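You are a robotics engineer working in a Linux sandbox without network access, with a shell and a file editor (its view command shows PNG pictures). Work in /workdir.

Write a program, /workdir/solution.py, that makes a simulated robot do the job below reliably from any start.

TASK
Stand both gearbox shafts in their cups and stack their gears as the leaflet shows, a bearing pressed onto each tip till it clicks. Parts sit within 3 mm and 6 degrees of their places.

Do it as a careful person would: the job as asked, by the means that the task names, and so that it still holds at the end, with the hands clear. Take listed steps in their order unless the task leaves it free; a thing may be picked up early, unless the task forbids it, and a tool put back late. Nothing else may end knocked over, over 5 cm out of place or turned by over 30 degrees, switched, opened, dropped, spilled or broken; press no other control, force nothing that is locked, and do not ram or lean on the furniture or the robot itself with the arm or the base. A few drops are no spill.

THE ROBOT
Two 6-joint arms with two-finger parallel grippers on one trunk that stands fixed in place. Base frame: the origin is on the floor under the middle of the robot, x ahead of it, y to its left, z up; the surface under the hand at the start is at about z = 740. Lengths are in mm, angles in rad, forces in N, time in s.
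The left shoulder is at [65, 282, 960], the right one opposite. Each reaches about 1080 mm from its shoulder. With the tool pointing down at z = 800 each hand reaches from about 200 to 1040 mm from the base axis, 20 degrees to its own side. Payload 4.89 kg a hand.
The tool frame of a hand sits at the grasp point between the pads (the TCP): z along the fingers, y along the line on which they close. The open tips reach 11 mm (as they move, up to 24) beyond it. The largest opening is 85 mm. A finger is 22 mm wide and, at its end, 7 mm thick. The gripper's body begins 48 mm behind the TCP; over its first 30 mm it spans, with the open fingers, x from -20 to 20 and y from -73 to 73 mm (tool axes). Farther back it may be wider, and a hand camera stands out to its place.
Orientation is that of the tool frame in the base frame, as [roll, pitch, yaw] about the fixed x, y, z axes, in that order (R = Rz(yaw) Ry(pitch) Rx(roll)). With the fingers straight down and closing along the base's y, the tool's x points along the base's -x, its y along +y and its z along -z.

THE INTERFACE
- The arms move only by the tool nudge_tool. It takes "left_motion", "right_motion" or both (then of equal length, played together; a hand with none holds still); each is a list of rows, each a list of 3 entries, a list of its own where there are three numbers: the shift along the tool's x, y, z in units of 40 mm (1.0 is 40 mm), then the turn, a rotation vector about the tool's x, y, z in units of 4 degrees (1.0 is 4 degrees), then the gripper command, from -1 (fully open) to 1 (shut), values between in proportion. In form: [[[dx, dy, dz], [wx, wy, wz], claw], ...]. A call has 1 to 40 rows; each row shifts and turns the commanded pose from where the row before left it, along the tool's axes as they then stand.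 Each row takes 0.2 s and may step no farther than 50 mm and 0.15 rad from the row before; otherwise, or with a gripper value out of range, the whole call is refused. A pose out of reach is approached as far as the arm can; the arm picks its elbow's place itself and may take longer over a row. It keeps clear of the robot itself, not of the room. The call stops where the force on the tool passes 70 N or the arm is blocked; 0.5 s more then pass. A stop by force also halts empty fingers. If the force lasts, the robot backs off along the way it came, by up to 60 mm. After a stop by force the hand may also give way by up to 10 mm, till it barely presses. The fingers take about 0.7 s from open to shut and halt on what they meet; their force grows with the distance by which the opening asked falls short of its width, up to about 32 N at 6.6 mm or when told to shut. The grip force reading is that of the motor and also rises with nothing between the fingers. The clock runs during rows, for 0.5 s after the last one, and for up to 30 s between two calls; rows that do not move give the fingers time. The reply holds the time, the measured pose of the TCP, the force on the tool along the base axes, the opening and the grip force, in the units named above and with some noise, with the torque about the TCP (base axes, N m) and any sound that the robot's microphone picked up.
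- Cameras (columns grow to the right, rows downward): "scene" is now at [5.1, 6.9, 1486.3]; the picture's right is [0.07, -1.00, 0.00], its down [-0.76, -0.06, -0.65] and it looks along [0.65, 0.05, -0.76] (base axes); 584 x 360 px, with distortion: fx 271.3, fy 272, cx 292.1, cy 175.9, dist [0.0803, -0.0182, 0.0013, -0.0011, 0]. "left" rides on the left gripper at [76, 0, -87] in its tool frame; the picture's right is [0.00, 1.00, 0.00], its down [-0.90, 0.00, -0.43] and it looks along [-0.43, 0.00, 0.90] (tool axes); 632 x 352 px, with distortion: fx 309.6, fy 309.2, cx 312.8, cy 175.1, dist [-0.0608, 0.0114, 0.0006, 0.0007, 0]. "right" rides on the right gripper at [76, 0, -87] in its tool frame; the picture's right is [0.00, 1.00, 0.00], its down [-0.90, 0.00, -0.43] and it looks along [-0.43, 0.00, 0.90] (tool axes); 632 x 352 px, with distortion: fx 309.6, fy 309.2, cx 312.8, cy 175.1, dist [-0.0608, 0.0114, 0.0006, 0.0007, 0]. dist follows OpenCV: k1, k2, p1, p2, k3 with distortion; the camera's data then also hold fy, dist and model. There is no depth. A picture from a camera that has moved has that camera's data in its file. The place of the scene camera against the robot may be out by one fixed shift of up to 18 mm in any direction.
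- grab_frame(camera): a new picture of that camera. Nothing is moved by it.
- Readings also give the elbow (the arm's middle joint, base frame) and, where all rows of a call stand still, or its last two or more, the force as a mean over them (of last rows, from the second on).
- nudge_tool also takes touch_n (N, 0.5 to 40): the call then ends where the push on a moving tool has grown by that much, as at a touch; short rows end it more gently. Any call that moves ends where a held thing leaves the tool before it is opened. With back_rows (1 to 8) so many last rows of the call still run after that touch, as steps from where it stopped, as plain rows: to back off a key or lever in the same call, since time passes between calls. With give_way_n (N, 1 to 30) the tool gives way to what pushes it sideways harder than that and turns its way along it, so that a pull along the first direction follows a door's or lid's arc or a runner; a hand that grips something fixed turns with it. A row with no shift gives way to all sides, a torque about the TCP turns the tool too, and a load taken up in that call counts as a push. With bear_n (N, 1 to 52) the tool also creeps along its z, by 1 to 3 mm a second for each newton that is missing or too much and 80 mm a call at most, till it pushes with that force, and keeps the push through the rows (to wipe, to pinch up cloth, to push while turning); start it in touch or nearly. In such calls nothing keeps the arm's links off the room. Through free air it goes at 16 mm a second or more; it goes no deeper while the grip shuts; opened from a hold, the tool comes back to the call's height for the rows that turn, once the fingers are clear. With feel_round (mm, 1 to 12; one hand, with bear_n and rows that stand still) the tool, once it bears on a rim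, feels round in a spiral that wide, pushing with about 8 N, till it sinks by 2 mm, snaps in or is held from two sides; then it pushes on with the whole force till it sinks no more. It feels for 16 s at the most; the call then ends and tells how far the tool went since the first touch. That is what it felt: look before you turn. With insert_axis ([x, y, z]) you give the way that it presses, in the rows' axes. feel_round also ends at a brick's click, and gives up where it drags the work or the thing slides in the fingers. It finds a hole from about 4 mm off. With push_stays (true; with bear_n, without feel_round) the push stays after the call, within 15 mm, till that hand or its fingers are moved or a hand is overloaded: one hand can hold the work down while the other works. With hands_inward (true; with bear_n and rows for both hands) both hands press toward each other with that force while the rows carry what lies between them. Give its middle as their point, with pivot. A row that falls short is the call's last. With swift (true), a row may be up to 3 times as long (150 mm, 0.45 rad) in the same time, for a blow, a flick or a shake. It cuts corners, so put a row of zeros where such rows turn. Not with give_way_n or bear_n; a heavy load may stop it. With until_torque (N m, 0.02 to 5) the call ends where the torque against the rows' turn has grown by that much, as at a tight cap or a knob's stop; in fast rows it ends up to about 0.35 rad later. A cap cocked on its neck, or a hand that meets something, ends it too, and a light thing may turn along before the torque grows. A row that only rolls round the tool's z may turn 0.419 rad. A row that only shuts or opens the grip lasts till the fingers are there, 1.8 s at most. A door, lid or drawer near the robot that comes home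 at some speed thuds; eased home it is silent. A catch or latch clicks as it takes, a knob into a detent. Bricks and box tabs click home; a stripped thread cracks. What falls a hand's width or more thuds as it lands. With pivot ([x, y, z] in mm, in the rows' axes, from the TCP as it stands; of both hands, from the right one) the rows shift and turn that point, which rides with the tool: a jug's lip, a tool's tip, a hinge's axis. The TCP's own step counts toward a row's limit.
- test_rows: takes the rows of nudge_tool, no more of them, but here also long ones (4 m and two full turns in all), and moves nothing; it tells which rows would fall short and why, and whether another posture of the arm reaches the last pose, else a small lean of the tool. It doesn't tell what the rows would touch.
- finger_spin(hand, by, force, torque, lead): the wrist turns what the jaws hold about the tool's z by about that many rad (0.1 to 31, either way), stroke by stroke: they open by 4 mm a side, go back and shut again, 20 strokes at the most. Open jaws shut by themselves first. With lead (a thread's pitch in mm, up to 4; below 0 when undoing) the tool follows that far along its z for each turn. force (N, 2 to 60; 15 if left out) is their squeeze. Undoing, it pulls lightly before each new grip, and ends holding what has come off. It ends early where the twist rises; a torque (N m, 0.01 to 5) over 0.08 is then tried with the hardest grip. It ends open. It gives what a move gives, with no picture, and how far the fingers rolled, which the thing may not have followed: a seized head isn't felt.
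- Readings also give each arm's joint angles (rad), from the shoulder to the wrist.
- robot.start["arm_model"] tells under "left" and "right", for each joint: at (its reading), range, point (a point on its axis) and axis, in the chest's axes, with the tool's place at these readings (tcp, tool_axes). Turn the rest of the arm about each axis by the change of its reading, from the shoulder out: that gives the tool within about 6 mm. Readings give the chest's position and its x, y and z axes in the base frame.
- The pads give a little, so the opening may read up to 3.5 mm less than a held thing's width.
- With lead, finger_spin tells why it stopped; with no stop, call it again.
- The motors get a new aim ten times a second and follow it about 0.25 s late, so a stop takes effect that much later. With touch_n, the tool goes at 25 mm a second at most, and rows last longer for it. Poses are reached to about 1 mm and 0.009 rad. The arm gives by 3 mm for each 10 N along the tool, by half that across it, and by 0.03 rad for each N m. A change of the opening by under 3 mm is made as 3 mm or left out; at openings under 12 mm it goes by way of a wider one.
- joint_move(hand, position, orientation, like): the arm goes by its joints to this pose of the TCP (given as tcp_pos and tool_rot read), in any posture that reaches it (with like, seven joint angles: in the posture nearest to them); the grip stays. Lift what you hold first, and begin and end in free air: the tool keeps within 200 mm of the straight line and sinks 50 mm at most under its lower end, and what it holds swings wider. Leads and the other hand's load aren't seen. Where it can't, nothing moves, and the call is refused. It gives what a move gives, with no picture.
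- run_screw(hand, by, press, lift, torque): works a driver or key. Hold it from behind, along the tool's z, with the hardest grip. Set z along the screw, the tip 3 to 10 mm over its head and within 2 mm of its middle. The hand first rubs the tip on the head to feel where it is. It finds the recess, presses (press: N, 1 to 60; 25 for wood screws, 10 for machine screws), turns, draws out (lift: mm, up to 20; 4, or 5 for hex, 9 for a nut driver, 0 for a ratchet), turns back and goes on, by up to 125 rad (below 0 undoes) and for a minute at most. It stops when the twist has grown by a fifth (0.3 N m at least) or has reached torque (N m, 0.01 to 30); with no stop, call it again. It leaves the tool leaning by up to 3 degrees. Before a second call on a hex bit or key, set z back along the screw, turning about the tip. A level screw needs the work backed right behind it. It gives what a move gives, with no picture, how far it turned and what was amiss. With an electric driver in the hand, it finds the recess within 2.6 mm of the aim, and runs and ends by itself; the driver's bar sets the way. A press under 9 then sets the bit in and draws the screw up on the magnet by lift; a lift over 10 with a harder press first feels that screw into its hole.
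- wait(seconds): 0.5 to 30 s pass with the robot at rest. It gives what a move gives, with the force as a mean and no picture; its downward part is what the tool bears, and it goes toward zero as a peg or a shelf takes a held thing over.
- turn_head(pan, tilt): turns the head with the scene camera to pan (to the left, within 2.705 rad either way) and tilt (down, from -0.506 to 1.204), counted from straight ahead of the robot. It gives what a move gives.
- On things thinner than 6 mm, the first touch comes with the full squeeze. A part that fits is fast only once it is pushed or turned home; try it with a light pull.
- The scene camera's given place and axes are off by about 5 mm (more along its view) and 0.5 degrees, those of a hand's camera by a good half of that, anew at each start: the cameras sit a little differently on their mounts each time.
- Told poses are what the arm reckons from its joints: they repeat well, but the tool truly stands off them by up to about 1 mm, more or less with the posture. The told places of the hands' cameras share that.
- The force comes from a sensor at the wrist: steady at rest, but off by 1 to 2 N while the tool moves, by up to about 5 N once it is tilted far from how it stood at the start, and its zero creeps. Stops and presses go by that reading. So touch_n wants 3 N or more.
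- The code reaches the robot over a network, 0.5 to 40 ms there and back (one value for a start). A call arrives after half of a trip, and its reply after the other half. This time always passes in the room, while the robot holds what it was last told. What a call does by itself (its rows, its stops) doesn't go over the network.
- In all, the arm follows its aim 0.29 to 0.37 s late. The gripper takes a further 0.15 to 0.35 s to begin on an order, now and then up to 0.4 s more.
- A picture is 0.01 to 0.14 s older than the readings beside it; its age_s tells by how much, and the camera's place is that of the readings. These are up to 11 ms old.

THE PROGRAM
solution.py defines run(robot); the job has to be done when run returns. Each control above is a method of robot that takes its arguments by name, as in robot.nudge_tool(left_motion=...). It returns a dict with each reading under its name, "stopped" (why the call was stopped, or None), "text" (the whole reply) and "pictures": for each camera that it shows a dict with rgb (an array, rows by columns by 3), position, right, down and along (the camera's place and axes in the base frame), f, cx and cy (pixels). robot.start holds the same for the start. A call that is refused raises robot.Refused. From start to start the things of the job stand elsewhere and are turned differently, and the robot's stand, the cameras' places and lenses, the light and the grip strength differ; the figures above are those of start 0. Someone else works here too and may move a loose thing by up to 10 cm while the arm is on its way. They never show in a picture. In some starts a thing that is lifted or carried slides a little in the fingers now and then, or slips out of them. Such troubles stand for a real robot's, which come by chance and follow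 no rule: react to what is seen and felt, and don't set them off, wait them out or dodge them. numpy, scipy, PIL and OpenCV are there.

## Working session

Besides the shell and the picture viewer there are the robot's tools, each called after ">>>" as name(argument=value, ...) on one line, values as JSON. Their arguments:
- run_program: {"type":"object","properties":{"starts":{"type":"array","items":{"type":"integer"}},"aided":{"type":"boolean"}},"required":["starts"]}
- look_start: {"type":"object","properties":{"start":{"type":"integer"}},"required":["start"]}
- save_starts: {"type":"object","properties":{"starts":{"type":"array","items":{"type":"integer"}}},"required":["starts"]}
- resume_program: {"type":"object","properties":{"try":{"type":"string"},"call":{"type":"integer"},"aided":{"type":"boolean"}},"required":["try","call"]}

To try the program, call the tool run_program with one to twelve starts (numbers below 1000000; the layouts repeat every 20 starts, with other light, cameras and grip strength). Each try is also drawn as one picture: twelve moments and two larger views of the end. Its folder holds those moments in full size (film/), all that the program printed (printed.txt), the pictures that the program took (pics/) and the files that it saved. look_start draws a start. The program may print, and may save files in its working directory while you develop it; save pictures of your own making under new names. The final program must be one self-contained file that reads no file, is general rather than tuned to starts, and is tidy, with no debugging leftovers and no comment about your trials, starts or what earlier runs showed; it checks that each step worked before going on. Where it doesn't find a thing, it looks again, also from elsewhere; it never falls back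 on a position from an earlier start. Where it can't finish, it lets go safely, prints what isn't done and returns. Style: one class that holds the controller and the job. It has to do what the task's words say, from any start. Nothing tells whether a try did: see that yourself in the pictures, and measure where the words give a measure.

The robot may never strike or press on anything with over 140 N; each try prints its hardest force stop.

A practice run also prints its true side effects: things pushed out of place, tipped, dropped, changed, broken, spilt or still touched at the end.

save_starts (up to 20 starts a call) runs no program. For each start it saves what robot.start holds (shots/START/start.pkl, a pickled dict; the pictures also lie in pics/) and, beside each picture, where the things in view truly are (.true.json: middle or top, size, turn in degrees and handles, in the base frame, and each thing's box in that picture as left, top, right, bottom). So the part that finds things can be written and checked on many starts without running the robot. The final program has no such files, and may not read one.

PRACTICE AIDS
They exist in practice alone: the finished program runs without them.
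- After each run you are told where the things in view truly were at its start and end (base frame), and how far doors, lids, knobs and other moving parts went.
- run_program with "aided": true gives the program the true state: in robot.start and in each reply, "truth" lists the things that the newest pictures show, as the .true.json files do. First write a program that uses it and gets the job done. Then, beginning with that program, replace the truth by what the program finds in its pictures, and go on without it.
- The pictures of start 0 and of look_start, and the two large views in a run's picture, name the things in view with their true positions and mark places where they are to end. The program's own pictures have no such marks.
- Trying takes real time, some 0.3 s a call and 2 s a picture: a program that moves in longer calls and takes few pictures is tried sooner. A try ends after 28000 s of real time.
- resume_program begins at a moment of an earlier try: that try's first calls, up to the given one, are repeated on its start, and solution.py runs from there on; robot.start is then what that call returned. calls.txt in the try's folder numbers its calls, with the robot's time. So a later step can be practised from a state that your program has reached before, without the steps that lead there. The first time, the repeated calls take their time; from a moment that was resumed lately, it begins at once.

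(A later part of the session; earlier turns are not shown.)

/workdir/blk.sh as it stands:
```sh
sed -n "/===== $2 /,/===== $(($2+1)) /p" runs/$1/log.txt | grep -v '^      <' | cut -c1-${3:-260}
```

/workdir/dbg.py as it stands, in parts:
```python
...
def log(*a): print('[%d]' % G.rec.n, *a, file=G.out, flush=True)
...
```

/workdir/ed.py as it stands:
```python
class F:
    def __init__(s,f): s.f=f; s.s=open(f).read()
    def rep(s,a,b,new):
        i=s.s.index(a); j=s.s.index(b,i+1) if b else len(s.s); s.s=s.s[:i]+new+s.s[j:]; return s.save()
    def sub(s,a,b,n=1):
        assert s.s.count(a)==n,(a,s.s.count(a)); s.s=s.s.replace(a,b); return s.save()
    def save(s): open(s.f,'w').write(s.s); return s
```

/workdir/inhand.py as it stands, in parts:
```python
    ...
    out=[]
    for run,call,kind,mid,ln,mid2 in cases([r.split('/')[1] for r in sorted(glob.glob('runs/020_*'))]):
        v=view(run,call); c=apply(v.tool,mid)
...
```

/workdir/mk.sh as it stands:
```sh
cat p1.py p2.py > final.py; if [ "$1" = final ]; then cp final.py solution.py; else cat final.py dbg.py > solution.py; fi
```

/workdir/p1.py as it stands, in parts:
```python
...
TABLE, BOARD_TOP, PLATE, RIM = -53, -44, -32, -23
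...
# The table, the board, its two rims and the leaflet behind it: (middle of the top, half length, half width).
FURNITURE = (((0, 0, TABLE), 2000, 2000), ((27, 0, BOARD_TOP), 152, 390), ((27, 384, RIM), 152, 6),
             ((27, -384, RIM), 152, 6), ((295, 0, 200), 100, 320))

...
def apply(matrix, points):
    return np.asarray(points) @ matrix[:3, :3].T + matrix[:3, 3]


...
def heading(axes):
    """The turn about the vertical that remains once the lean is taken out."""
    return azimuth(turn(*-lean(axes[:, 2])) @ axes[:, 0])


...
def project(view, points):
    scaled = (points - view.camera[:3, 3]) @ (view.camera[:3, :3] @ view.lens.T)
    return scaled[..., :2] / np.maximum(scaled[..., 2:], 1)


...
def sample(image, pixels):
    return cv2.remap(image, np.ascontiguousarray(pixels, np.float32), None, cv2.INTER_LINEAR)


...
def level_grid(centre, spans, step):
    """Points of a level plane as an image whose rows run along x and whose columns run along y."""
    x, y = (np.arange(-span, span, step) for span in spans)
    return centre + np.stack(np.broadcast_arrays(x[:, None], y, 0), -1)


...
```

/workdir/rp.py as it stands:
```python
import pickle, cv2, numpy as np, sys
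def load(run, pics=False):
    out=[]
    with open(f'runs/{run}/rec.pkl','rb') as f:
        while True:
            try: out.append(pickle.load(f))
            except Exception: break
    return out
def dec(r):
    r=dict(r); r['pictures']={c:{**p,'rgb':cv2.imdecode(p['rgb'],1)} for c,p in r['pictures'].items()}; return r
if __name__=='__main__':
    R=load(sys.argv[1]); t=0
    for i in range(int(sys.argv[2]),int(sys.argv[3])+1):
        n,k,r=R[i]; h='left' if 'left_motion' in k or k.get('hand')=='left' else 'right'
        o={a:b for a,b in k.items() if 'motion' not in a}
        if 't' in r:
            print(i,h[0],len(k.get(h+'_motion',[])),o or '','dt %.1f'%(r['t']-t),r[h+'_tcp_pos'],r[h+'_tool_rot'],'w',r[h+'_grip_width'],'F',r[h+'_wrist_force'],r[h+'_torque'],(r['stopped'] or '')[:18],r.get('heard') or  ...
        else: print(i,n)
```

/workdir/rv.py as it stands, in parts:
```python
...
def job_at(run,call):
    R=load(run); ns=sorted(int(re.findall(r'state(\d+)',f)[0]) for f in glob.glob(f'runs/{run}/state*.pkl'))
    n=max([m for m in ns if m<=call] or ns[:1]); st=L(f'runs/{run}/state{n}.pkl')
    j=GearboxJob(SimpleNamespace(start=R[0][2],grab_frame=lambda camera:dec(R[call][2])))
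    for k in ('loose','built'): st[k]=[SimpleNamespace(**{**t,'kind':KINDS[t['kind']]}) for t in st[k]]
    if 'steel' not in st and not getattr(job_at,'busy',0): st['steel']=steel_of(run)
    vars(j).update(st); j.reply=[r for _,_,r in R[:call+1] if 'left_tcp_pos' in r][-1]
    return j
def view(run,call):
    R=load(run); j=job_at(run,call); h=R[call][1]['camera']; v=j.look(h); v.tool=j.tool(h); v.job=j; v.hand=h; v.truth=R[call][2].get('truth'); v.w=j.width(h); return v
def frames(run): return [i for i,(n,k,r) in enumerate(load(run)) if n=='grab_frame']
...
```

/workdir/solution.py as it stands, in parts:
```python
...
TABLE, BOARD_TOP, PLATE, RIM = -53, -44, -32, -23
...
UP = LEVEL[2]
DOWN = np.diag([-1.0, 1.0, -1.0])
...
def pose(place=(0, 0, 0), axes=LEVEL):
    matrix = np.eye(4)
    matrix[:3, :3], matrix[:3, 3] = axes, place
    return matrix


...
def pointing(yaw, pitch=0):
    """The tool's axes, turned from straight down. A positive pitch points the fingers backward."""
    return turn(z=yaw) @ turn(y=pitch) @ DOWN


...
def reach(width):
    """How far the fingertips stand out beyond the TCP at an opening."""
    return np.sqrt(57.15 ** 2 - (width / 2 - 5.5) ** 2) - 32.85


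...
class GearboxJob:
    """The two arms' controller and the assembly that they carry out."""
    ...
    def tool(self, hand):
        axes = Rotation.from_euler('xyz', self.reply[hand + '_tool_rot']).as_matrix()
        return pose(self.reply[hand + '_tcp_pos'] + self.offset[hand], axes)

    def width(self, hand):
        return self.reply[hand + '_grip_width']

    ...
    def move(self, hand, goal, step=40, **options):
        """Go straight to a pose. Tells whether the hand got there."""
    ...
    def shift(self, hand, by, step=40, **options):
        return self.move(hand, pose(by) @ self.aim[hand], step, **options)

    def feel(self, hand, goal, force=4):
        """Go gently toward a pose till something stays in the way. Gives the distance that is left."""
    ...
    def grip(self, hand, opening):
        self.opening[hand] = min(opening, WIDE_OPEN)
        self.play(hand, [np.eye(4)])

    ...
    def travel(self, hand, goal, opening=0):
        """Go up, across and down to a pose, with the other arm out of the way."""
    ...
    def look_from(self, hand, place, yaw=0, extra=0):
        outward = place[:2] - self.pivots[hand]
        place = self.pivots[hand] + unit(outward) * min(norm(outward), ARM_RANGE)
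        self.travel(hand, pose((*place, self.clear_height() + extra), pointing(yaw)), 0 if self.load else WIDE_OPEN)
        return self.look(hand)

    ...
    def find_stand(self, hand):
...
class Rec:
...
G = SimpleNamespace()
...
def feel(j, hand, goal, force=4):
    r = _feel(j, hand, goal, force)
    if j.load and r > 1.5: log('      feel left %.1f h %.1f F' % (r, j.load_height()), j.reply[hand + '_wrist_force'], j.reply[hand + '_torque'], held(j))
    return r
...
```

View /workdir/v/a.png

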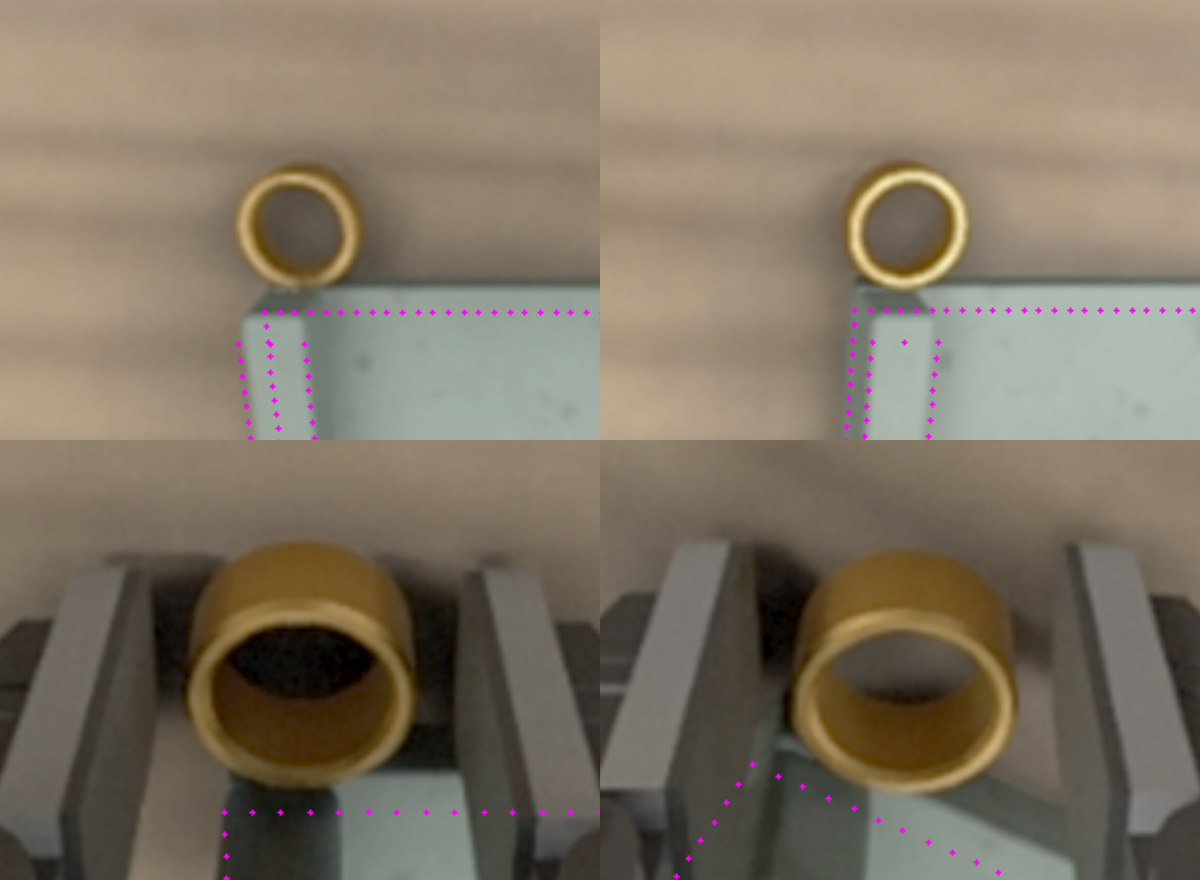

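```bash
cd /workdir; cat > t19.py <<'EOF'
from rv import *
for run in [r.split('/')[1] for r in sorted(glob.glob('runs/020_*')+glob.glob('runs/018_*'))]:
  try:
    n=min(int(re.findall(r'state(\d+)',f)[0]) for f in glob.glob(f'runs/{run}/state*.pkl')); fr=[c for c in frames(run) if c<=n][-12:]
    res={'front':[], 'back':[]}
    for c in fr:
        v=view(run,c); j=v.job; cam=apply(inv(j.board),v.camera[:3,3])
        for name,x0 in (('front',-128),('back',180)):
            if -5<x0-cam[0]<(60 if name=='front' else 200) and abs(cam[1])<200:
                g=level_grid(np.array([x0,cam[1],BOARD_TOP]),(15,60),0.25)
                im=np.log(sample(v.rgb,project(v,apply(j.board,g))).astype(float)+10); p=np.median(im[...,1]-im[...,0],1)
                d=abs(np.gradient(cv2.GaussianBlur(p[:,None],(0,0),2)[:,0])); res[name].append(g[d.argmax(),0,0])
    print(run,j.board[:2,3],'%.1f'%heading(j.board[:3,:3]),{k:np.array(x) for k,x in res.items()})
  except Exception as e: print(run,repr(e)[:60])
EOF
python t19.py
```

```text
018_start0 [635.06  30.04] 0.0 {'front': array([-130.5, -130. ]), 'back': array([180.  , 179.25])}
018_start10 [684.93  30.36] 0.1 {'front': array([-130.5, -130. ]), 'back': array([179.5, 180. ])}
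018_start11 [684.77 -70.37] -0.1 {'front': array([-130.25, -130.75]), 'back': array([179.75, 179.75])}
018_start12 ValueError('min() iterable argument is empty')
018_start13 ValueError('min() iterable argument is empty')
018_start16 [ 635.56 -120.33] -0.1 {'front': array([-130. , -130.5]), 'back': array([180.25, 180.25])}
018_start18 ValueError('min() iterable argument is empty')
018_start2 ValueError('min() iterable argument is empty')
018_start3 ValueError('min() iterable argument is empty')
018_start4 ValueError('min() iterable argument is empty')
018_start6 ValueError('min() iterable argument is empty')
018_start8 ValueError('min() iterable argument is empty')
020_start12 [ 585.82 -119.62] -0.2 {'front': array([-129.75, -130.25]), 'back': array([180.5 , 179.25])}
020_start13 [584.72  79.88] -0.0 {'front': array([-130.  , -130.25]), 'back': array([180.5, 179.5])}
020_start16 [ 635.52 -120.25] -0.1 {'front': array([-130.5 , -130.25]), 'back': array([180.5, 180.5])}
020_start18 [ 684.74 -120.67] 0.1 {'front': array([-130.5 , -129.75]), 'back': array([180.  , 180.25])}
020_start2 [635.21 -19.8 ] -0.1 {'front': array([-130. , -130.5]), 'back': array([180., 180.])}
020_start3 [735.08  80.07] 0.0 {'front': array([-130.5 , -129.75]), 'back': array([180. , 180.5])}
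020_start4 [635.09 -20.04] 0.1 {'front': array([-130.5 , -129.75]), 'back': array([180.25, 180.25])}
020_start5 [635.57 -20.16] -0.2 {'front': array([-129.75, -130.25]), 'back': array([180.25, 179.5 ])}
020_start6 [ 584.76 -119.81] 0.0 {'front': array([-130.25, -130.25]), 'back': array([180.  , 179.75])}
020_start7 [585.08 -20.14] 0.0 {'front': array([-130.25, -129.75]), 'back': array([179.75, 179.75])}
020_start8 [634.99  29.9 ] 0.0 {'front': array([-130.5 , -129.75]), 'back': array([179.75, 180.  ])}
020_start9 [685.11  79.45] -0.1 {'front': array([-130.25, -130.25]), 'back': array([180. , 179.5])}
```

```bash
cd /workdir; python - <<'EOF'
from ed import F
f=F('p1.py')
f.sub("((27, 0, BOARD_TOP), 152, 390), ((27, 384, RIM), 152, 6),","((25, 0, BOARD_TOP), 155, 390), ((25, 384, RIM), 155, 6),")
f.sub("((27, -384, RIM), 152, 6)","((25, -384, RIM), 155, 6)")
EOF
sh blk.sh 020_start9 8 | head -50; sh blk.sh 020_start7 8; grep -n "washer" runs/020_start9/log.txt | head -20 | cut -c1-200
```

```text
[530] ===== 8 thrust washer t 891.2
[535] inspect_ring <thrust washer [640.1 208.9 750.2] lean[0. 0.] s0.82 err[ 0.1 -0.1  0.2]> -> (<thrust washer [639.8 208.7 751.4] lean[0. 0.] s0.84 err[-0.2 -0.3  1.4]>,(v,v))  
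[535] plan_grasp  -> <yaw -59 lean[ 0. -0.] open 37 room 4.4 cost 6.7 z 774.8>  
[539] last_look  -> <thrust washer [639.7 209.5 751.4] lean[0. 0.] s0.59 err[-0.3  0.5  1.4]>  
[542] pick  -> False  
[547] inspect_ring <thrust washer [639.8 208.7 751.4] lean[0. 0.] s0.84 err[ 0.8 -0.3  1.4]> -> (<thrust washer [639.8 208.5 750.5] lean[0. 0.] s0.85 err[ 0.8 -0.5  0.5]>,(v,v))  
[547] plan_grasp  -> <yaw 59 lean[ 0. -0.] open 37 room 2.6 cost 10.4 z 774.0>  
[551] last_look  -> <thrust washer [639.5 208.3 750.5] lean[0. 0.] s0.62 err[ 0.5 -0.7  0.5]>  
[554] pick  -> False  
[559] inspect_ring <thrust washer [639.8 208.5 750.5] lean[0. 0.] s0.85 err[ 3.8 -2.5  0.5]> -> (<thrust washer [636.5 210.4 749.8] lean[0. 0.] s0.87 err[ 0.5 -0.6 -0.2]>,(v,v))  
[559] plan_grasp  -> <yaw -30 lean[ 0. -0.] open 37 room 1.3 cost 17.1 z 773.3>  3s
[563] last_look  -> <thrust washer [636.6 210.3 749.8] lean[0. 0.] s0.55 err[ 0.6 -0.7 -0.2]>  
[568] pick  -> False  3s
[573] inspect_ring <thrust washer [636.5 210.4 749.8] lean[0. 0.] s0.87 err[ 0.5  1.4 -0.2]> -> (<thrust washer [635.8 208.9 750.5] lean[0. 0.] s0.84 err[-0.2 -0.1  0.5]>,(v,v))  
[573] plan_grasp  -> <yaw -59 lean[ 0. -0.] open 37 room 2.5 cost 17.0 z 773.9>  
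[577] last_look  -> <thrust washer [636.1 209.1 750.5] lean[0. 0.] s0.60 err[0.1 0.1 0.5]>  
[580] pick  -> False  
[585] inspect_ring <thrust washer [635.8 208.9 750.5] lean[0. 0.] s0.84 err[1.8 0.9 0.5]> -> (<thrust washer [634.3 208.  750.6] lean[0. 0.] s0.81 err[ 0.3 -0.   0.6]>,(v,v))  
[585] plan_grasp  -> <yaw -30 lean[ 0. -0.] open 37 room 2.8 cost 19.7 z 774.1>  4s
[589] last_look  -> <thrust washer [634.2 208.6 750.6] lean[0. 0.] s0.58 err[0.2 0.6 0.6]>  
[592] pick  -> False  4s
[597] inspect_ring <thrust washer [634.3 208.  750.6] lean[0. 0.] s0.81 err[1.3 2.  0.6]> -> (<thrust washer [633.4 205.2 750.2] lean[0. 0.] s0.81 err[ 0.4 -0.8  0.2]>,(v,v))  
[597] plan_grasp  -> <yaw 90 lean[ 0. -0.] open 37 room 2.0 cost 18.4 z 773.7>  3s
[601] last_look  -> <thrust washer [633.  205.1 750.2] lean[0. 0.] s0.66 err[-0.  -0.9  0.2]>  
[606] pick  -> False  3s
[611] inspect_ring <thrust washer [633.4 205.2 750.2] lean[0. 0.] s0.81 err[-1.6 -0.8  0.2]> -> (<thrust washer [634.7 205.4 750.3] lean[0. 0.] s0.86 err[-0.3 -0.6  0.3]>,(v,v))  
[611] plan_grasp  -> <yaw 90 lean[ 0. -0.] open 37 room 2.2 cost 23.5 z 773.8>  5s
[615] last_look  -> <thrust washer [634.7 205.2 750.3] lean[0. 0.] s0.67 err[-0.3 -0.8  0.3]>  
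[618]     ! None stopped in row 1 (left hand): the held thing left the tool; the comman  [635.4, 200.2, 775.0]
[620] pick  -> False  5s
[625] inspect_ring <thrust washer [634.7 205.4 750.3] lean[0. 0.] s0.86 err[ 1.7 -0.6  0.3]> -> (<thrust washer [633.1 205.6 750.1] lean[0. 0.] s0.80 err[ 0.1 -0.4  0.1]>,(v,v))  
[625] plan_grasp  -> <yaw -59 lean[ 0. -0.] open 37 room 1.9 cost 26.2 z 773.6>  5s
[629] last_look  -> <thrust washer [633.3 205.5 750.1] lean[0. 0.] s0.58 err[ 0.3 -0.5  0.1]>  
[634] pick  -> False  5s
[639] inspect_ring <thrust washer [633.1 205.6 750.1] lean[0. 0.] s0.80 err[ 0.1 -0.4  0.1]> -> (<thrust washer [633.2 205.6 750.4] lean[0. 0.] s0.78 err[ 0.2 -0.4  0.4]>,(v,v))  
[639] plan_grasp  -> <yaw -30 lean[ 0. -0.] open 37 room 1.8 cost 28.2 z 773.8>  5s
[643] last_look  -> <thrust washer [633.1 205.6 750.4] lean[0. 0.] s0.60 err[ 0.1 -0.4  0.4]>  
[648] pick  -> False  5s
[653] inspect_ring <thrust washer [633.2 205.6 750.4] lean[0. 0.] s0.78 err[0.2 0.6 0.4]> -> (<thrust washer [633.9 205.  750.2] lean[0. 0.] s0.85 err[ 0.9 -0.   0.2]>,(v,v))  
[653] plan_grasp  -> <yaw 90 lean[ 0. -0.] open 37 room 1.5 cost 30.5 z 773.6>  6s
[657] last_look  -> <thrust washer [633.4 205.1 750.2] lean[0. 0.] s0.64 err[0.4 0.1 0.2]>  
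[663] pick  -> False  6s
[421] ===== 8 thrust washer t 718.7
[426] inspect_ring <thrust washer [518.9 142.  749.8] lean[0. 0.] s0.83 err[-0.1 -0.  -0.2]> -> (<thrust washer [518.8 141.8 750.4] lean[0. 0.] s0.82 err[-0.2 -0.2  0.4]>,(v,v))  
[426] plan_grasp  -> <yaw 0 lean[ 0. -0.] open 37 room 2.2 cost 12.1 z 773.8>  
[430] last_look  -> <thrust washer [518.7 142.  750.4] lean[0. 0.] s0.66 err[-0.3  0.   0.4]>  
[435] pick  -> False  
[440] inspect_ring <thrust washer [518.8 141.8 750.4] lean[0. 0.] s0.82 err[-0.2  0.8  0.4]> -> (<thrust washer [519.  140.8 750.6] lean[0. 0.] s0.84 err[-0.  -0.2  0.6]>,(v,v))  
[440] plan_grasp  -> <yaw 29 lean[ 0. -0.] open 37 room 2.5 cost 10.6 z 774.0>  
[444] last_look  -> <thrust washer [518.8 141.2 750.6] lean[0. 0.] s0.57 err[-0.2  0.2  0.6]>  
[448] pick  -> False  
[453] inspect_ring <thrust washer [519.  140.8 750.6] lean[0. 0.] s0.84 err[-0.  -1.2  0.6]> -> (<thrust washer [519.  141.4 751.2] lean[0. 0.] s0.74 err[-0.  -0.6  1.2]>,(v,v))  
[453] plan_grasp  -> <yaw 59 lean[ 0. -0.] open 37 room 3.8 cost 6.7 z 774.7>  
[457] last_look  -> <thrust washer [518.6 141.  751.2] lean[0. 0.] s0.62 err[-0.4 -1.   1.2]>  
[460] pick  -> False  
[465] inspect_ring <thrust washer [519.  141.4 751.2] lean[0. 0.] s0.74 err[-0.  -0.6  1.2]> -> (<thrust washer [518.8 141.6 749.9] lean[0. 0.] s0.84 err[-0.2 -0.4 -0.1]>,(v,v))  
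[465] plan_grasp  -> <yaw 90 lean[ 0. -0.] open 37 room 0.9 cost 19.7 z 773.4>  4s
[471] pick  -> False  4s
[476] inspect_ring <thrust washer [518.8 141.6 749.9] lean[0. 0.] s0.84 err[-0.2 -0.4 -0.1]> -> (<thrust washer [518.6 141.6 750.6] lean[0. 0.] s0.83 err[-0.4 -0.4  0.6]>,(v,v))  
[476] plan_grasp  -> <yaw 29 lean[ 0. -0.] open 37 room 2.7 cost 15.9 z 774.1>  
[480] last_look  -> <thrust washer [518.4 141.7 750.6] lean[0. 0.] s0.57 err[-0.6 -0.3  0.6]>  
[483] pick  -> False  
[488] inspect_ring <thrust washer [518.6 141.6 750.6] lean[0. 0.] s0.83 err[ 1.6 -3.4  0.6]> -> (<thrust washer [516.7 145.4 751.1] lean[0. 0.] s0.84 err[-0.3  0.4  1.1]>,(v,v))  
[488] plan_grasp  -> <yaw 90 lean[ 0. -0.] open 37 room 3.6 cost 13.0 z 774.6>  
[492] last_look  -> <thrust washer [516.6 144.5 751.1] lean[0. 0.] s0.61 err[-0.4 -0.5  1.1]>  
[495] pick  -> False  
[500] inspect_ring <thrust washer [516.7 145.4 751.1] lean[0. 0.] s0.84 err[4.7 0.4 1.1]> -> (<thrust washer [511.4 144.9 750.8] lean[0. 0.] s0.85 err[-0.6 -0.1  0.8]>,(v,v))  
[500] plan_grasp  -> <yaw 59 lean[ 0. -0.] open 37 room 3.0 cost 16.8 z 774.2>  
[504] last_look  -> <thrust washer [511.2 144.9 750.8] lean[0. 0.] s0.59 err[-0.8 -0.1  0.8]>  
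[507] pick  -> False  
[512] inspect_ring <thrust washer [511.4 144.9 750.8] lean[0. 0.] s0.85 err[ 0.4 -1.1  0.8]> -> (<thrust washer [511.2 145.7 750.3] lean[0. 0.] s0.82 err[ 0.2 -0.3  0.3]>,(v,v))  
[512] plan_grasp  -> <yaw -75 lean[ 0. -0.] open 37 room 2.0 cost 24.6 z 773.7>  4s
[516] last_look  -> <thrust washer [511.1 145.8 750.3] lean[0. 0.] s0.66 err[ 0.1 -0.2  0.3]>  
[520]     ! None stopped in row 7 (left hand): the held thing left the tool; the comman  [510.0, 150.4, 788.0]
[520] pick  -> True <thrust washer [511.2 146.  765.5] lean[-0.  0.] s0.00> in hand [-4.5  0.  22.5] 4s
[524] DROP thrust washer 0.14
[524] deliver 0 -> False  
[530] notice (v,v) -> None missing []
[534] inspect_ring <thrust washer [511.2 146.  750.1] lean[0. 0.] s0.81 err[0.2 0.  0.1]> -> (<thrust washer [511.4 145.8 749.8] lean[0. 0.] s0.83 err[ 0.4 -0.2 -0.2]>,(v,v))  
[534] plan_grasp  -> <yaw -75 lean[ 0. -0.] open 37 room 1.0 cost 29.4 z 773.2>  6s
[538] last_look  -> <thrust washer [511.4 145.8 749.8] lean[0. 0.] s0.60 err[ 0.4 -0.2 -0.2]>  
[542] pick  -> True <thrust washer [511.3 145.8 765.2] lean[-0.  0.] s0.00 err[ 0.3 -0.2  0.2]> in hand [-4.2  0.  22.9] 6s
[545] follow_load v -> None <thrust washer [584.3  35.1 895.5] lean[ 0.1 -0.3] s0.00 err[0.3 0.1 0.5]> in hand [-4.3  0.1 22.9] 
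[545] follow_stand v -> True [584.7 -20.2 793.1] 
[547] enter 0 88 72.0 6 -> (0,0)  
[547] pass_shoulder 0 72.0 (0,0) -> None  
[547] deliver 0 -> True  
[553] touch left [584.6  34.8 893.1] 34.0 19.5 # -> 863.8  
[553] excess left thrust washer 0 -> -0.3  
[553] ===== 9 bush t 941.0
10:      <thrust washer [595.4 279.5 763.9] lean[0. 0.] s0.65 err[ 0.4 -0.5 -0.1]>
11:      <thrust washer [ 595.2 -120.6  764.1] lean[0. 0.] s0.63>
12:      <thrust washer [595.1 -60.6 764. ] lean[0. 0.] s0.59 err[ 0.1 -0.6 -0. ]>
13:      <thrust washer [595.3 339.6 763.8] lean[0. 0.] s0.66 err[ 0.3 -0.4 -0.2]>
14:      <thrust washer [595.4 219.5 763.5] lean[0. 0.] s0.63 err[ 0.4 -0.5 -0.5]>
42:      <thrust washer [595.4 279.5 763.9] lean[0. 0.] s0.65 err[ 0.4 -0.5 -0.1]>
43:      <thrust washer [ 595.2 -120.6  764.1] lean[0. 0.] s0.63 err[ 0.2 -0.6  0.1]>
44:      <thrust washer [595.1 -60.6 764. ] lean[0. 0.] s0.59 err[ 0.1 -0.6 -0. ]>
45:      <thrust washer [595.3 339.6 763.8] lean[0. 0.] s0.66>
46:      <thrust washer [595.4 219.5 763.5] lean[0. 0.] s0.63>
73:      <thrust washer [595.4 279.5 763.9] lean[0. 0.] s0.65 err[ 0.4 -0.5 -0.1]>
74:      <thrust washer [ 595.2 -120.6  764.1] lean[0. 0.] s0.63>
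75:      <thrust washer [595.1 -60.6 764. ] lean[0. 0.] s0.59 err[ 0.1 -0.6 -0. ]>
76:      <thrust washer [595.3 339.6 763.8] lean[0. 0.] s0.66 err[ 0.3 -0.4 -0.2]>
77:      <thrust washer [595.4 219.5 763.5] lean[0. 0.] s0.63 err[ 0.4 -0.5 -0.5]>
118:      <thrust washer [595.4 279.5 763.9] lean[0. 0.] s0.65 err[ 0.4 -0.5 -0.1]>
119:      <thrust washer [ 595.2 -120.6  764.1] lean[0. 0.] s0.63 err[ 0.2 -0.6  0.1]>
120:      <thrust washer [595.1 -60.6 764. ] lean[0. 0.] s0.59 err[ 0.1 -0.6 -0. ]>
121:      <thrust washer [595.3 339.6 763.8] lean[0. 0.] s0.66>
122:      <thrust washer [595.4 219.5 763.5] lean[0. 0.] s0.63>
```

```bash
cd /workdir; python rp.py 020_start9 536 663 | grep -E "touch_n| l 1 " | cut -c1-190; python rp.py 020_start7 512 543 | cut -c1-190
```

```text
538 l 12 {'touch_n': 4} dt 3.1 [640.1, 208.0, 775.4] [3.141, 0.005, 2.096] w 36.7 F [0.4, -0.4, -0.3] [0.04, 0.06, 0.01]  
540 l 1  dt 1.6 [640.1, 208.0, 775.4] [3.141, 0.005, 2.096] w 0.0 F [0.3, -0.7, -0.3] [0.08, 0.05, 0.01]  
541 l 1  dt 1.5 [640.0, 208.0, 775.3] [3.141, 0.005, 2.096] w 36.7 F [0.8, -0.3, -0.9] [0.01, 0.11, 0.01]  
550 l 11 {'touch_n': 4} dt 2.9 [639.9, 208.1, 774.2] [-3.137, 0.002, -2.094] w 36.3 F [-0.3, -0.7, 0.4] [0.07, -0.04, 0.01]  
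552 l 1  dt 1.6 [639.8, 208.2, 775.0] [-3.137, 0.002, -2.094] w 0.0 F [0.1, -0.5, 1.7] [0.06, 0.0, 0.0]  
553 l 1  dt 1.5 [639.9, 208.2, 774.1] [-3.137, 0.002, -2.094] w 36.7 F [0.4, -0.1, -0.7] [0.01, 0.05, 0.0]  
562 l 12 {'touch_n': 4} dt 3.1 [636.7, 209.6, 773.7] [3.138, 0.002, 2.62] w 37.6 F [0.7, -0.2, 0.2] [0.01, 0.09, 0.03]  
564 l 3 {'touch_n': 4} dt 1.2 [636.8, 209.8, 772.0] [3.138, 0.002, 2.62] w 37.6 F [-0.1, -0.3, 0.6] [0.01, -0.03, 0.03] stopped in row 3 ( 
565 l 2 {'touch_n': 4} dt 1.2 [636.8, 209.8, 772.0] [3.138, 0.002, 2.62] w 37.6 F [0.1, -0.6, 0.6] [0.04, -0.01, 0.01] stopped in row 2 ( 
566 l 1  dt 1.5 [636.7, 209.1, 774.9] [3.14, 0.002, 2.62] w 0.0 F [-2.3, -1.9, 7.3] [0.02, 0.06, 0.02]  
567 l 1  dt 1.9 [636.6, 209.2, 775.0] [3.138, 0.002, 2.62] w 36.7 F [0.9, -0.4, -1.1] [0.03, 0.12, 0.0]  
576 l 11 {'touch_n': 4} dt 2.9 [636.6, 208.7, 773.7] [3.138, 0.004, 2.098] w 36.7 F [0.2, -0.9, 0.0] [0.11, 0.04, 0.0]  
578 l 1  dt 1.8 [636.3, 208.9, 775.1] [3.14, 0.004, 2.098] w 0.0 F [-0.3, -0.7, 4.0] [0.05, 0.15, 0.02]  
579 l 1  dt 1.5 [636.0, 208.8, 774.0] [3.14, 0.004, 2.098] w 36.7 F [0.0, -0.4, 0.2] [0.04, -0.01, 0.0]  
588 l 12 {'touch_n': 4} dt 3.1 [631.2, 210.4, 773.4] [3.138, 0.002, 2.618] w 36.7 F [0.2, 0.2, 0.3] [-0.04, 0.02, 0.02]  
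590 l 1  dt 1.8 [631.0, 210.2, 774.7] [3.138, 0.002, 2.618] w 0.0 F [-0.8, -0.4, 3.7] [-0.02, 0.07, 0.02]  
591 l 1  dt 1.5 [630.9, 210.1, 774.0] [3.138, 0.002, 2.618] w 36.7 F [-0.2, -0.2, 0.0] [0.01, -0.03, 0.01]  
600 l 11 {'touch_n': 4} dt 2.9 [633.2, 200.5, 773.1] [3.141, 0.004, -1.567] w 37.2 F [0.3, 0.4, -0.2] [-0.07, 0.04, 0.02]  
602 l 3 {'touch_n': 4} dt 1.3 [633.3, 200.5, 771.9] [3.141, 0.004, -1.567] w 37.2 F [-0.5, -0.4, 0.7] [0.01, -0.05, 0.02] stopped in row 3 ( 
603 l 2 {'touch_n': 4} dt 1.2 [633.3, 200.5, 771.9] [3.141, 0.004, -1.567] w 37.2 F [-0.3, 0.0, 0.9] [-0.02, -0.04, 0.01] stopped in row 2 ( 
604 l 1  dt 1.3 [633.4, 200.6, 774.8] [3.141, 0.002, -1.567] w 0.0 F [-1.8, -0.2, 7.6] [-0.01, 0.04, 0.0]  
605 l 1  dt 2.0 [633.4, 200.6, 774.9] [3.141, 0.002, -1.567] w 36.7 F [-0.1, 0.0, 0.3] [-0.01, -0.03, 0.01]  
614 l 12 {'touch_n': 4} dt 3.1 [634.6, 200.3, 774.4] [3.141, 0.004, -1.571] w 37.6 F [0.3, 0.4, 0.4] [-0.09, 0.03, 0.02]  
616 l 3 {'touch_n': 4} dt 1.7 [634.7, 200.4, 772.0] [3.141, 0.004, -1.571] w 37.6 F [0.5, -0.5, 0.2] [0.05, 0.06, 0.02] stopped in row 3 ( 
617 l 2 {'touch_n': 4} dt 1.2 [634.7, 200.4, 772.0] [3.141, 0.002, -1.571] w 37.6 F [0.7, -0.3, 0.4] [0.03, 0.1, 0.0] stopped in row 2 ( 
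618 l 1  dt 2.1 [635.4, 200.2, 775.0] [3.14, 0.002, -1.569] w 0.0 F [0.2, -0.6, 0.5] [0.05, -0.05, 0.0] stopped in row 1 ( 
619 l 1  dt 1.5 [635.3, 200.2, 775.0] [3.14, 0.002, -1.569] w 36.7 F [0.0, -0.5, -0.2] [0.04, 0.0, 0.0]  
628 l 11 {'touch_n': 4} dt 2.9 [633.4, 205.0, 774.0] [3.14, 0.0, 2.098] w 36.7 F [0.4, -0.3, -0.2] [0.02, 0.05, 0.02]  
630 l 3 {'touch_n': 4} dt 1.3 [633.6, 205.0, 772.1] [3.142, 0.0, 2.098] w 36.7 F [0.2, -0.1, 0.9] [-0.02, 0.04, 0.01] stopped in row 3 ( 
631 l 2 {'touch_n': 4} dt 1.1 [633.6, 205.0, 772.1] [3.142, 0.0, 2.098] w 36.7 F [0.0, -0.5, 0.7] [0.04, 0.0, 0.0] stopped in row 2 ( 
632 l 1  dt 1.5 [633.2, 204.9, 774.9] [3.142, 0.0, 2.098] w 0.0 F [-1.8, -0.4, 7.6] [0.01, 0.09, 0.01]  
633 l 1  dt 1.7 [633.2, 204.9, 775.0] [3.142, 0.0, 2.098] w 36.7 F [0.3, -1.0, -0.2] [0.11, 0.04, 0.0]  
642 l 12 {'touch_n': 4} dt 3.1 [632.1, 205.7, 774.2] [3.137, 0.002, 2.621] w 36.7 F [-0.1, -0.6, 0.1] [0.06, -0.01, 0.01]  
644 l 3 {'touch_n': 4} dt 1.4 [632.2, 205.8, 772.1] [3.138, 0.002, 2.621] w 36.7 F [0.0, -0.9, 0.7] [0.08, -0.01, 0.01] stopped in row 3 ( 
645 l 2 {'touch_n': 4} dt 1.2 [632.2, 205.8, 772.1] [3.138, 0.002, 2.621] w 36.7 F [0.0, -1.0, 0.3] [0.08, 0.01, 0.02] stopped in row 2 ( 
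646 l 1  dt 1.5 [632.0, 205.3, 774.9] [3.14, 0.002, 2.622] w 0.0 F [-1.8, -1.3, 6.9] [-0.02, 0.07, 0.0]  
647 l 1  dt 1.9 [632.0, 205.5, 774.9] [3.138, 0.002, 2.622] w 36.7 F [0.3, -0.9, 0.1] [0.1, 0.04, 0.0]  
656 l 11 {'touch_n': 4} dt 3.0 [634.4, 202.9, 773.5] [-3.138, 0.0, -1.567] w 36.7 F [0.3, -0.7, 0.2] [0.07, 0.04, 0.02]  
659 l 3 {'touch_n': 4} dt 1.4 [633.9, 203.5, 771.9] [-3.14, 0.0, -1.567] w 36.7 F [0.1, -0.6, 0.1] [0.08, 0.05, 0.01] stopped in row 3 ( 
660 l 2 {'touch_n': 4} dt 1.3 [633.9, 203.5, 771.9] [-3.14, 0.0, -1.567] w 36.7 F [0.0, -0.8, 0.5] [0.08, 0.02, 0.01] stopped in row 2 ( 
661 l 1  dt 1.5 [633.7, 203.4, 774.8] [-3.14, 0.0, -1.567] w 0.0 F [-2.4, -0.1, 7.8] [-0.01, 0.05, 0.0]  
662 l 1  dt 1.9 [633.6, 203.4, 774.9] [-3.14, 0.0, -1.567] w 36.7 F [-0.1, -0.4, -0.4] [0.03, -0.03, 0.0]  
512 grab_frame
513 l 12  dt 876.9 [510.3, 150.6, 919.2] [3.141, 0.0, 1.834] w 37.7 F [-0.2, 1.0, 0.0] [-0.12, 0.02, -0.02]  
514 l 6  dt 1.8 [509.6, 150.0, 803.9] [-3.14, 0.0, 1.836] w 37.7 F [-0.3, 0.5, 0.5] [-0.06, 0.01, -0.01]  
515 l 11 {'touch_n': 4} dt 2.9 [510.1, 150.2, 774.0] [-3.14, 0.0, 1.836] w 37.7 F [-0.4, 1.0, 0.7] [-0.12, -0.04, -0.01]  
516 grab_frame
517 l 3 {'touch_n': 4} dt 1.2 [510.1, 150.2, 772.0] [-3.141, 0.0, 1.836] w 37.7 F [-0.2, 0.6, 1.2] [-0.09, 0.0, -0.01] stopped in row 3 ( 
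518 l 2 {'touch_n': 4} dt 1.2 [510.1, 150.2, 772.0] [-3.141, 0.0, 1.836] w 37.7 F [-0.3, 0.5, 1.2] [-0.08, -0.01, -0.01] stopped in row 2 ( 
519 l 1  dt 1.3 [510.2, 150.3, 772.8] [-3.141, 0.0, 1.836] w 27.5 F [0.0, 1.2, 3.0] [-0.09, 0.04, 0.0]  
520 l 7 {'touch_n': 12} dt 1.9 [510.0, 150.4, 788.0] [-3.141, 0.0, 1.836] w 0.0 F [0.2, 0.3, 0.1] [-0.03, 0.05, -0.05] stopped in row 7 ( 
521 l 7  dt 2.0 [510.0, 150.5, 919.2] [-3.141, 0.0, 1.836] w 0.0 F [-0.2, 0.3, 0.1] [-0.02, 0.0, -0.04]  
522 l 3  dt 1.3 [529.4, 118.9, 919.5] [3.142, -0.004, 2.197] w 40.1 F [-0.3, -0.1, 0.4] [0.03, 0.01, -0.02]  
523 l 1  dt 0.9 [529.4, 119.1, 919.5] [-3.14, -0.003, 2.195] w 40.1 F [-0.5, 0.0, 0.4] [0.01, -0.03, -0.02]  
524 l 1  dt 1.2 [529.4, 119.1, 919.5] [-3.14, -0.003, 2.195] w 0.0 F [-0.3, 0.0, 0.4] [0.02, 0.01, -0.02]  
525 l 1  dt 1.5 [529.4, 119.1, 919.5] [-3.14, -0.003, 2.195] w 36.7 F [-0.4, 0.0, 0.3] [0.01, -0.01, -0.02]  
526 l 4  dt 1.5 [529.3, 119.3, 931.3] [-3.14, -0.003, 2.195] w 36.7 F [0.6, 0.8, 0.2] [-0.1, 0.12, -0.04]  
527 l 9  dt 2.4 [553.7, 69.1, 905.5] [3.14, -0.004, 3.131] w 85.3 F [-0.4, 0.6, 0.0] [-0.08, -0.03, -0.01]  
528 grab_frame
529 l 4  dt 1.6 [553.8, 169.4, 905.8] [3.141, -0.004, 3.138] w 85.3 F [-0.8, 0.3, 0.2] [0.0, -0.11, -0.01]  
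530 grab_frame
531 l 3  dt 1.8 [535.2, 96.0, 905.1] [3.14, -0.004, 3.138] w 85.3 F [0.6, 1.1, 0.5] [-0.14, 0.13, -0.01]  
532 grab_frame
533 l 4  dt 1.5 [535.3, 196.3, 905.9] [3.141, -0.002, 3.138] w 85.3 F [0.1, 0.1, 0.1] [-0.01, 0.02, -0.02]  
534 grab_frame
535 l 12  dt 8.9 [510.0, 150.3, 919.0] [3.141, -0.002, 1.834] w 37.1 F [0.3, 0.8, 0.3] [-0.1, 0.08, 0.0]  
536 l 6  dt 1.9 [510.1, 149.9, 803.3] [3.141, 0.0, 1.834] w 37.1 F [0.1, -0.1, 0.5] [0.04, 0.07, -0.01]  
537 l 11 {'touch_n': 4} dt 2.8 [510.2, 150.0, 773.2] [3.142, -0.002, 1.836] w 37.1 F [0.4, 0.4, 0.4] [-0.06, 0.1, -0.01]  
538 grab_frame
539 l 3 {'touch_n': 4} dt 1.3 [510.3, 149.8, 771.9] [3.142, -0.002, 1.836] w 37.1 F [0.0, 0.4, 0.8] [-0.05, 0.03, -0.01] stopped in row 3 ( 
540 l 2 {'touch_n': 4} dt 1.0 [510.2, 149.8, 771.9] [3.142, -0.002, 1.836] w 37.1 F [0.1, 0.6, 1.5] [-0.06, 0.06, -0.01] stopped in row 2 ( 
541 l 1  dt 1.3 [510.1, 149.8, 772.7] [3.141, 0.0, 1.834] w 27.5 F [-0.7, 0.7, 3.4] [-0.05, 0.05, 0.0]  
542 l 7 {'touch_n': 12} dt 2.0 [510.2, 149.8, 788.1] [-3.141, 0.0, 1.836] w 27.5 F [0.0, -0.2, -0.5] [0.04, 0.02, -0.05]  
543 l 7  dt 2.1 [509.9, 150.0, 919.2] [-3.141, -0.002, 1.836] w 27.5 F [0.2, 0.0, -0.2] [0.01, 0.05, -0.04]  
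```

```bash
cd /workdir
cat > e12.py <<'EOF'

def run(robot):
    G.rec = Rec(robot); G.out = open('log.txt', 'w'); j = GearboxJob(G.rec); h = 'left'
    def find(near):
        r = G.rec.grab_frame(camera=h)
        ws = [t for t in r['truth'] if 'washer' in t['name']]
        t = min(ws, key=lambda t: norm(np.array(t['centre']) - near)); return np.array(t['centre'], float), t['tilt']
    j.find_stand('left')
    c = apply(j.stand, (-90, 200, -29))
    j.look_from(h, c); c, _ = find(c)
    j.travel(h, pose(c + (reach(28) - 4) * UP, DOWN), 37); j.grip(h, 0); j.shift(h, 30 * UP, 5)
    spot = apply(j.stand, (-230, 60, TABLE))
    j.travel(h, pose(spot + (reach(28) + 3) * UP, DOWN), 0); j.grip(h, 37); j.shift(h, 40 * UP)
    near = spot
    V = [(0, 0, [0]), (0, 0, [31, 28, 25]), (0, 0, [25]), (0, 3, [0]), (0, 6, [0]), (0, 3, [31, 28, 25]), (20, 0, [0]), (20, 0, [31, 28, 25]), (-20, 0, [31, 28, 25]), (0, 0, [31, 28, 25, 22, 0]), (40, 0, [31, 28, 25]), (0, -0.7, [30, 26])]
    for pitch, press, steps in V:
        c, tilt = find(near); near = c
        axes = pointing(0, pitch); tips = np.array([-11 * np.sign(round(axes[2, 0], 1)), 0, reach(35)])
        above = pose((c[0], c[1], 750), axes) @ pose(-tips)
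        j.opening[h] = 35; j.move(h, pose(20 * UP) @ above); j.move(h, above); j.feel(h, pose(-14 * UP) @ above)
        z0 = j.tool(h)[2, 3]
        if press: j.shift(h, -press * UP, 2)
        ws = []
        for w in steps: j.grip(h, w); ws.append('%.1f/%.1f' % (j.width(h), j.tool(h)[2, 3] - z0))
        j.shift(h, 20 * UP, 3); ws.append('up %.1f' % j.width(h))
        j.grip(h, 0); ws.append('shut %.1f' % j.width(h))
        c2, tilt2 = find(c)
        print(pitch, press, steps, ' '.join(ws), 'z', c2[2], tilt2, apply(inv(j.tool(h)), c2))
        j.move(h, pose((z0 + 3 - j.aim[h][2, 3]) * UP) @ j.aim[h], 5); j.grip(h, 40); j.shift(h, 40 * UP)
EOF
sh mk.sh; cat e12.py >> solution.py
```

```text
(no output)
```

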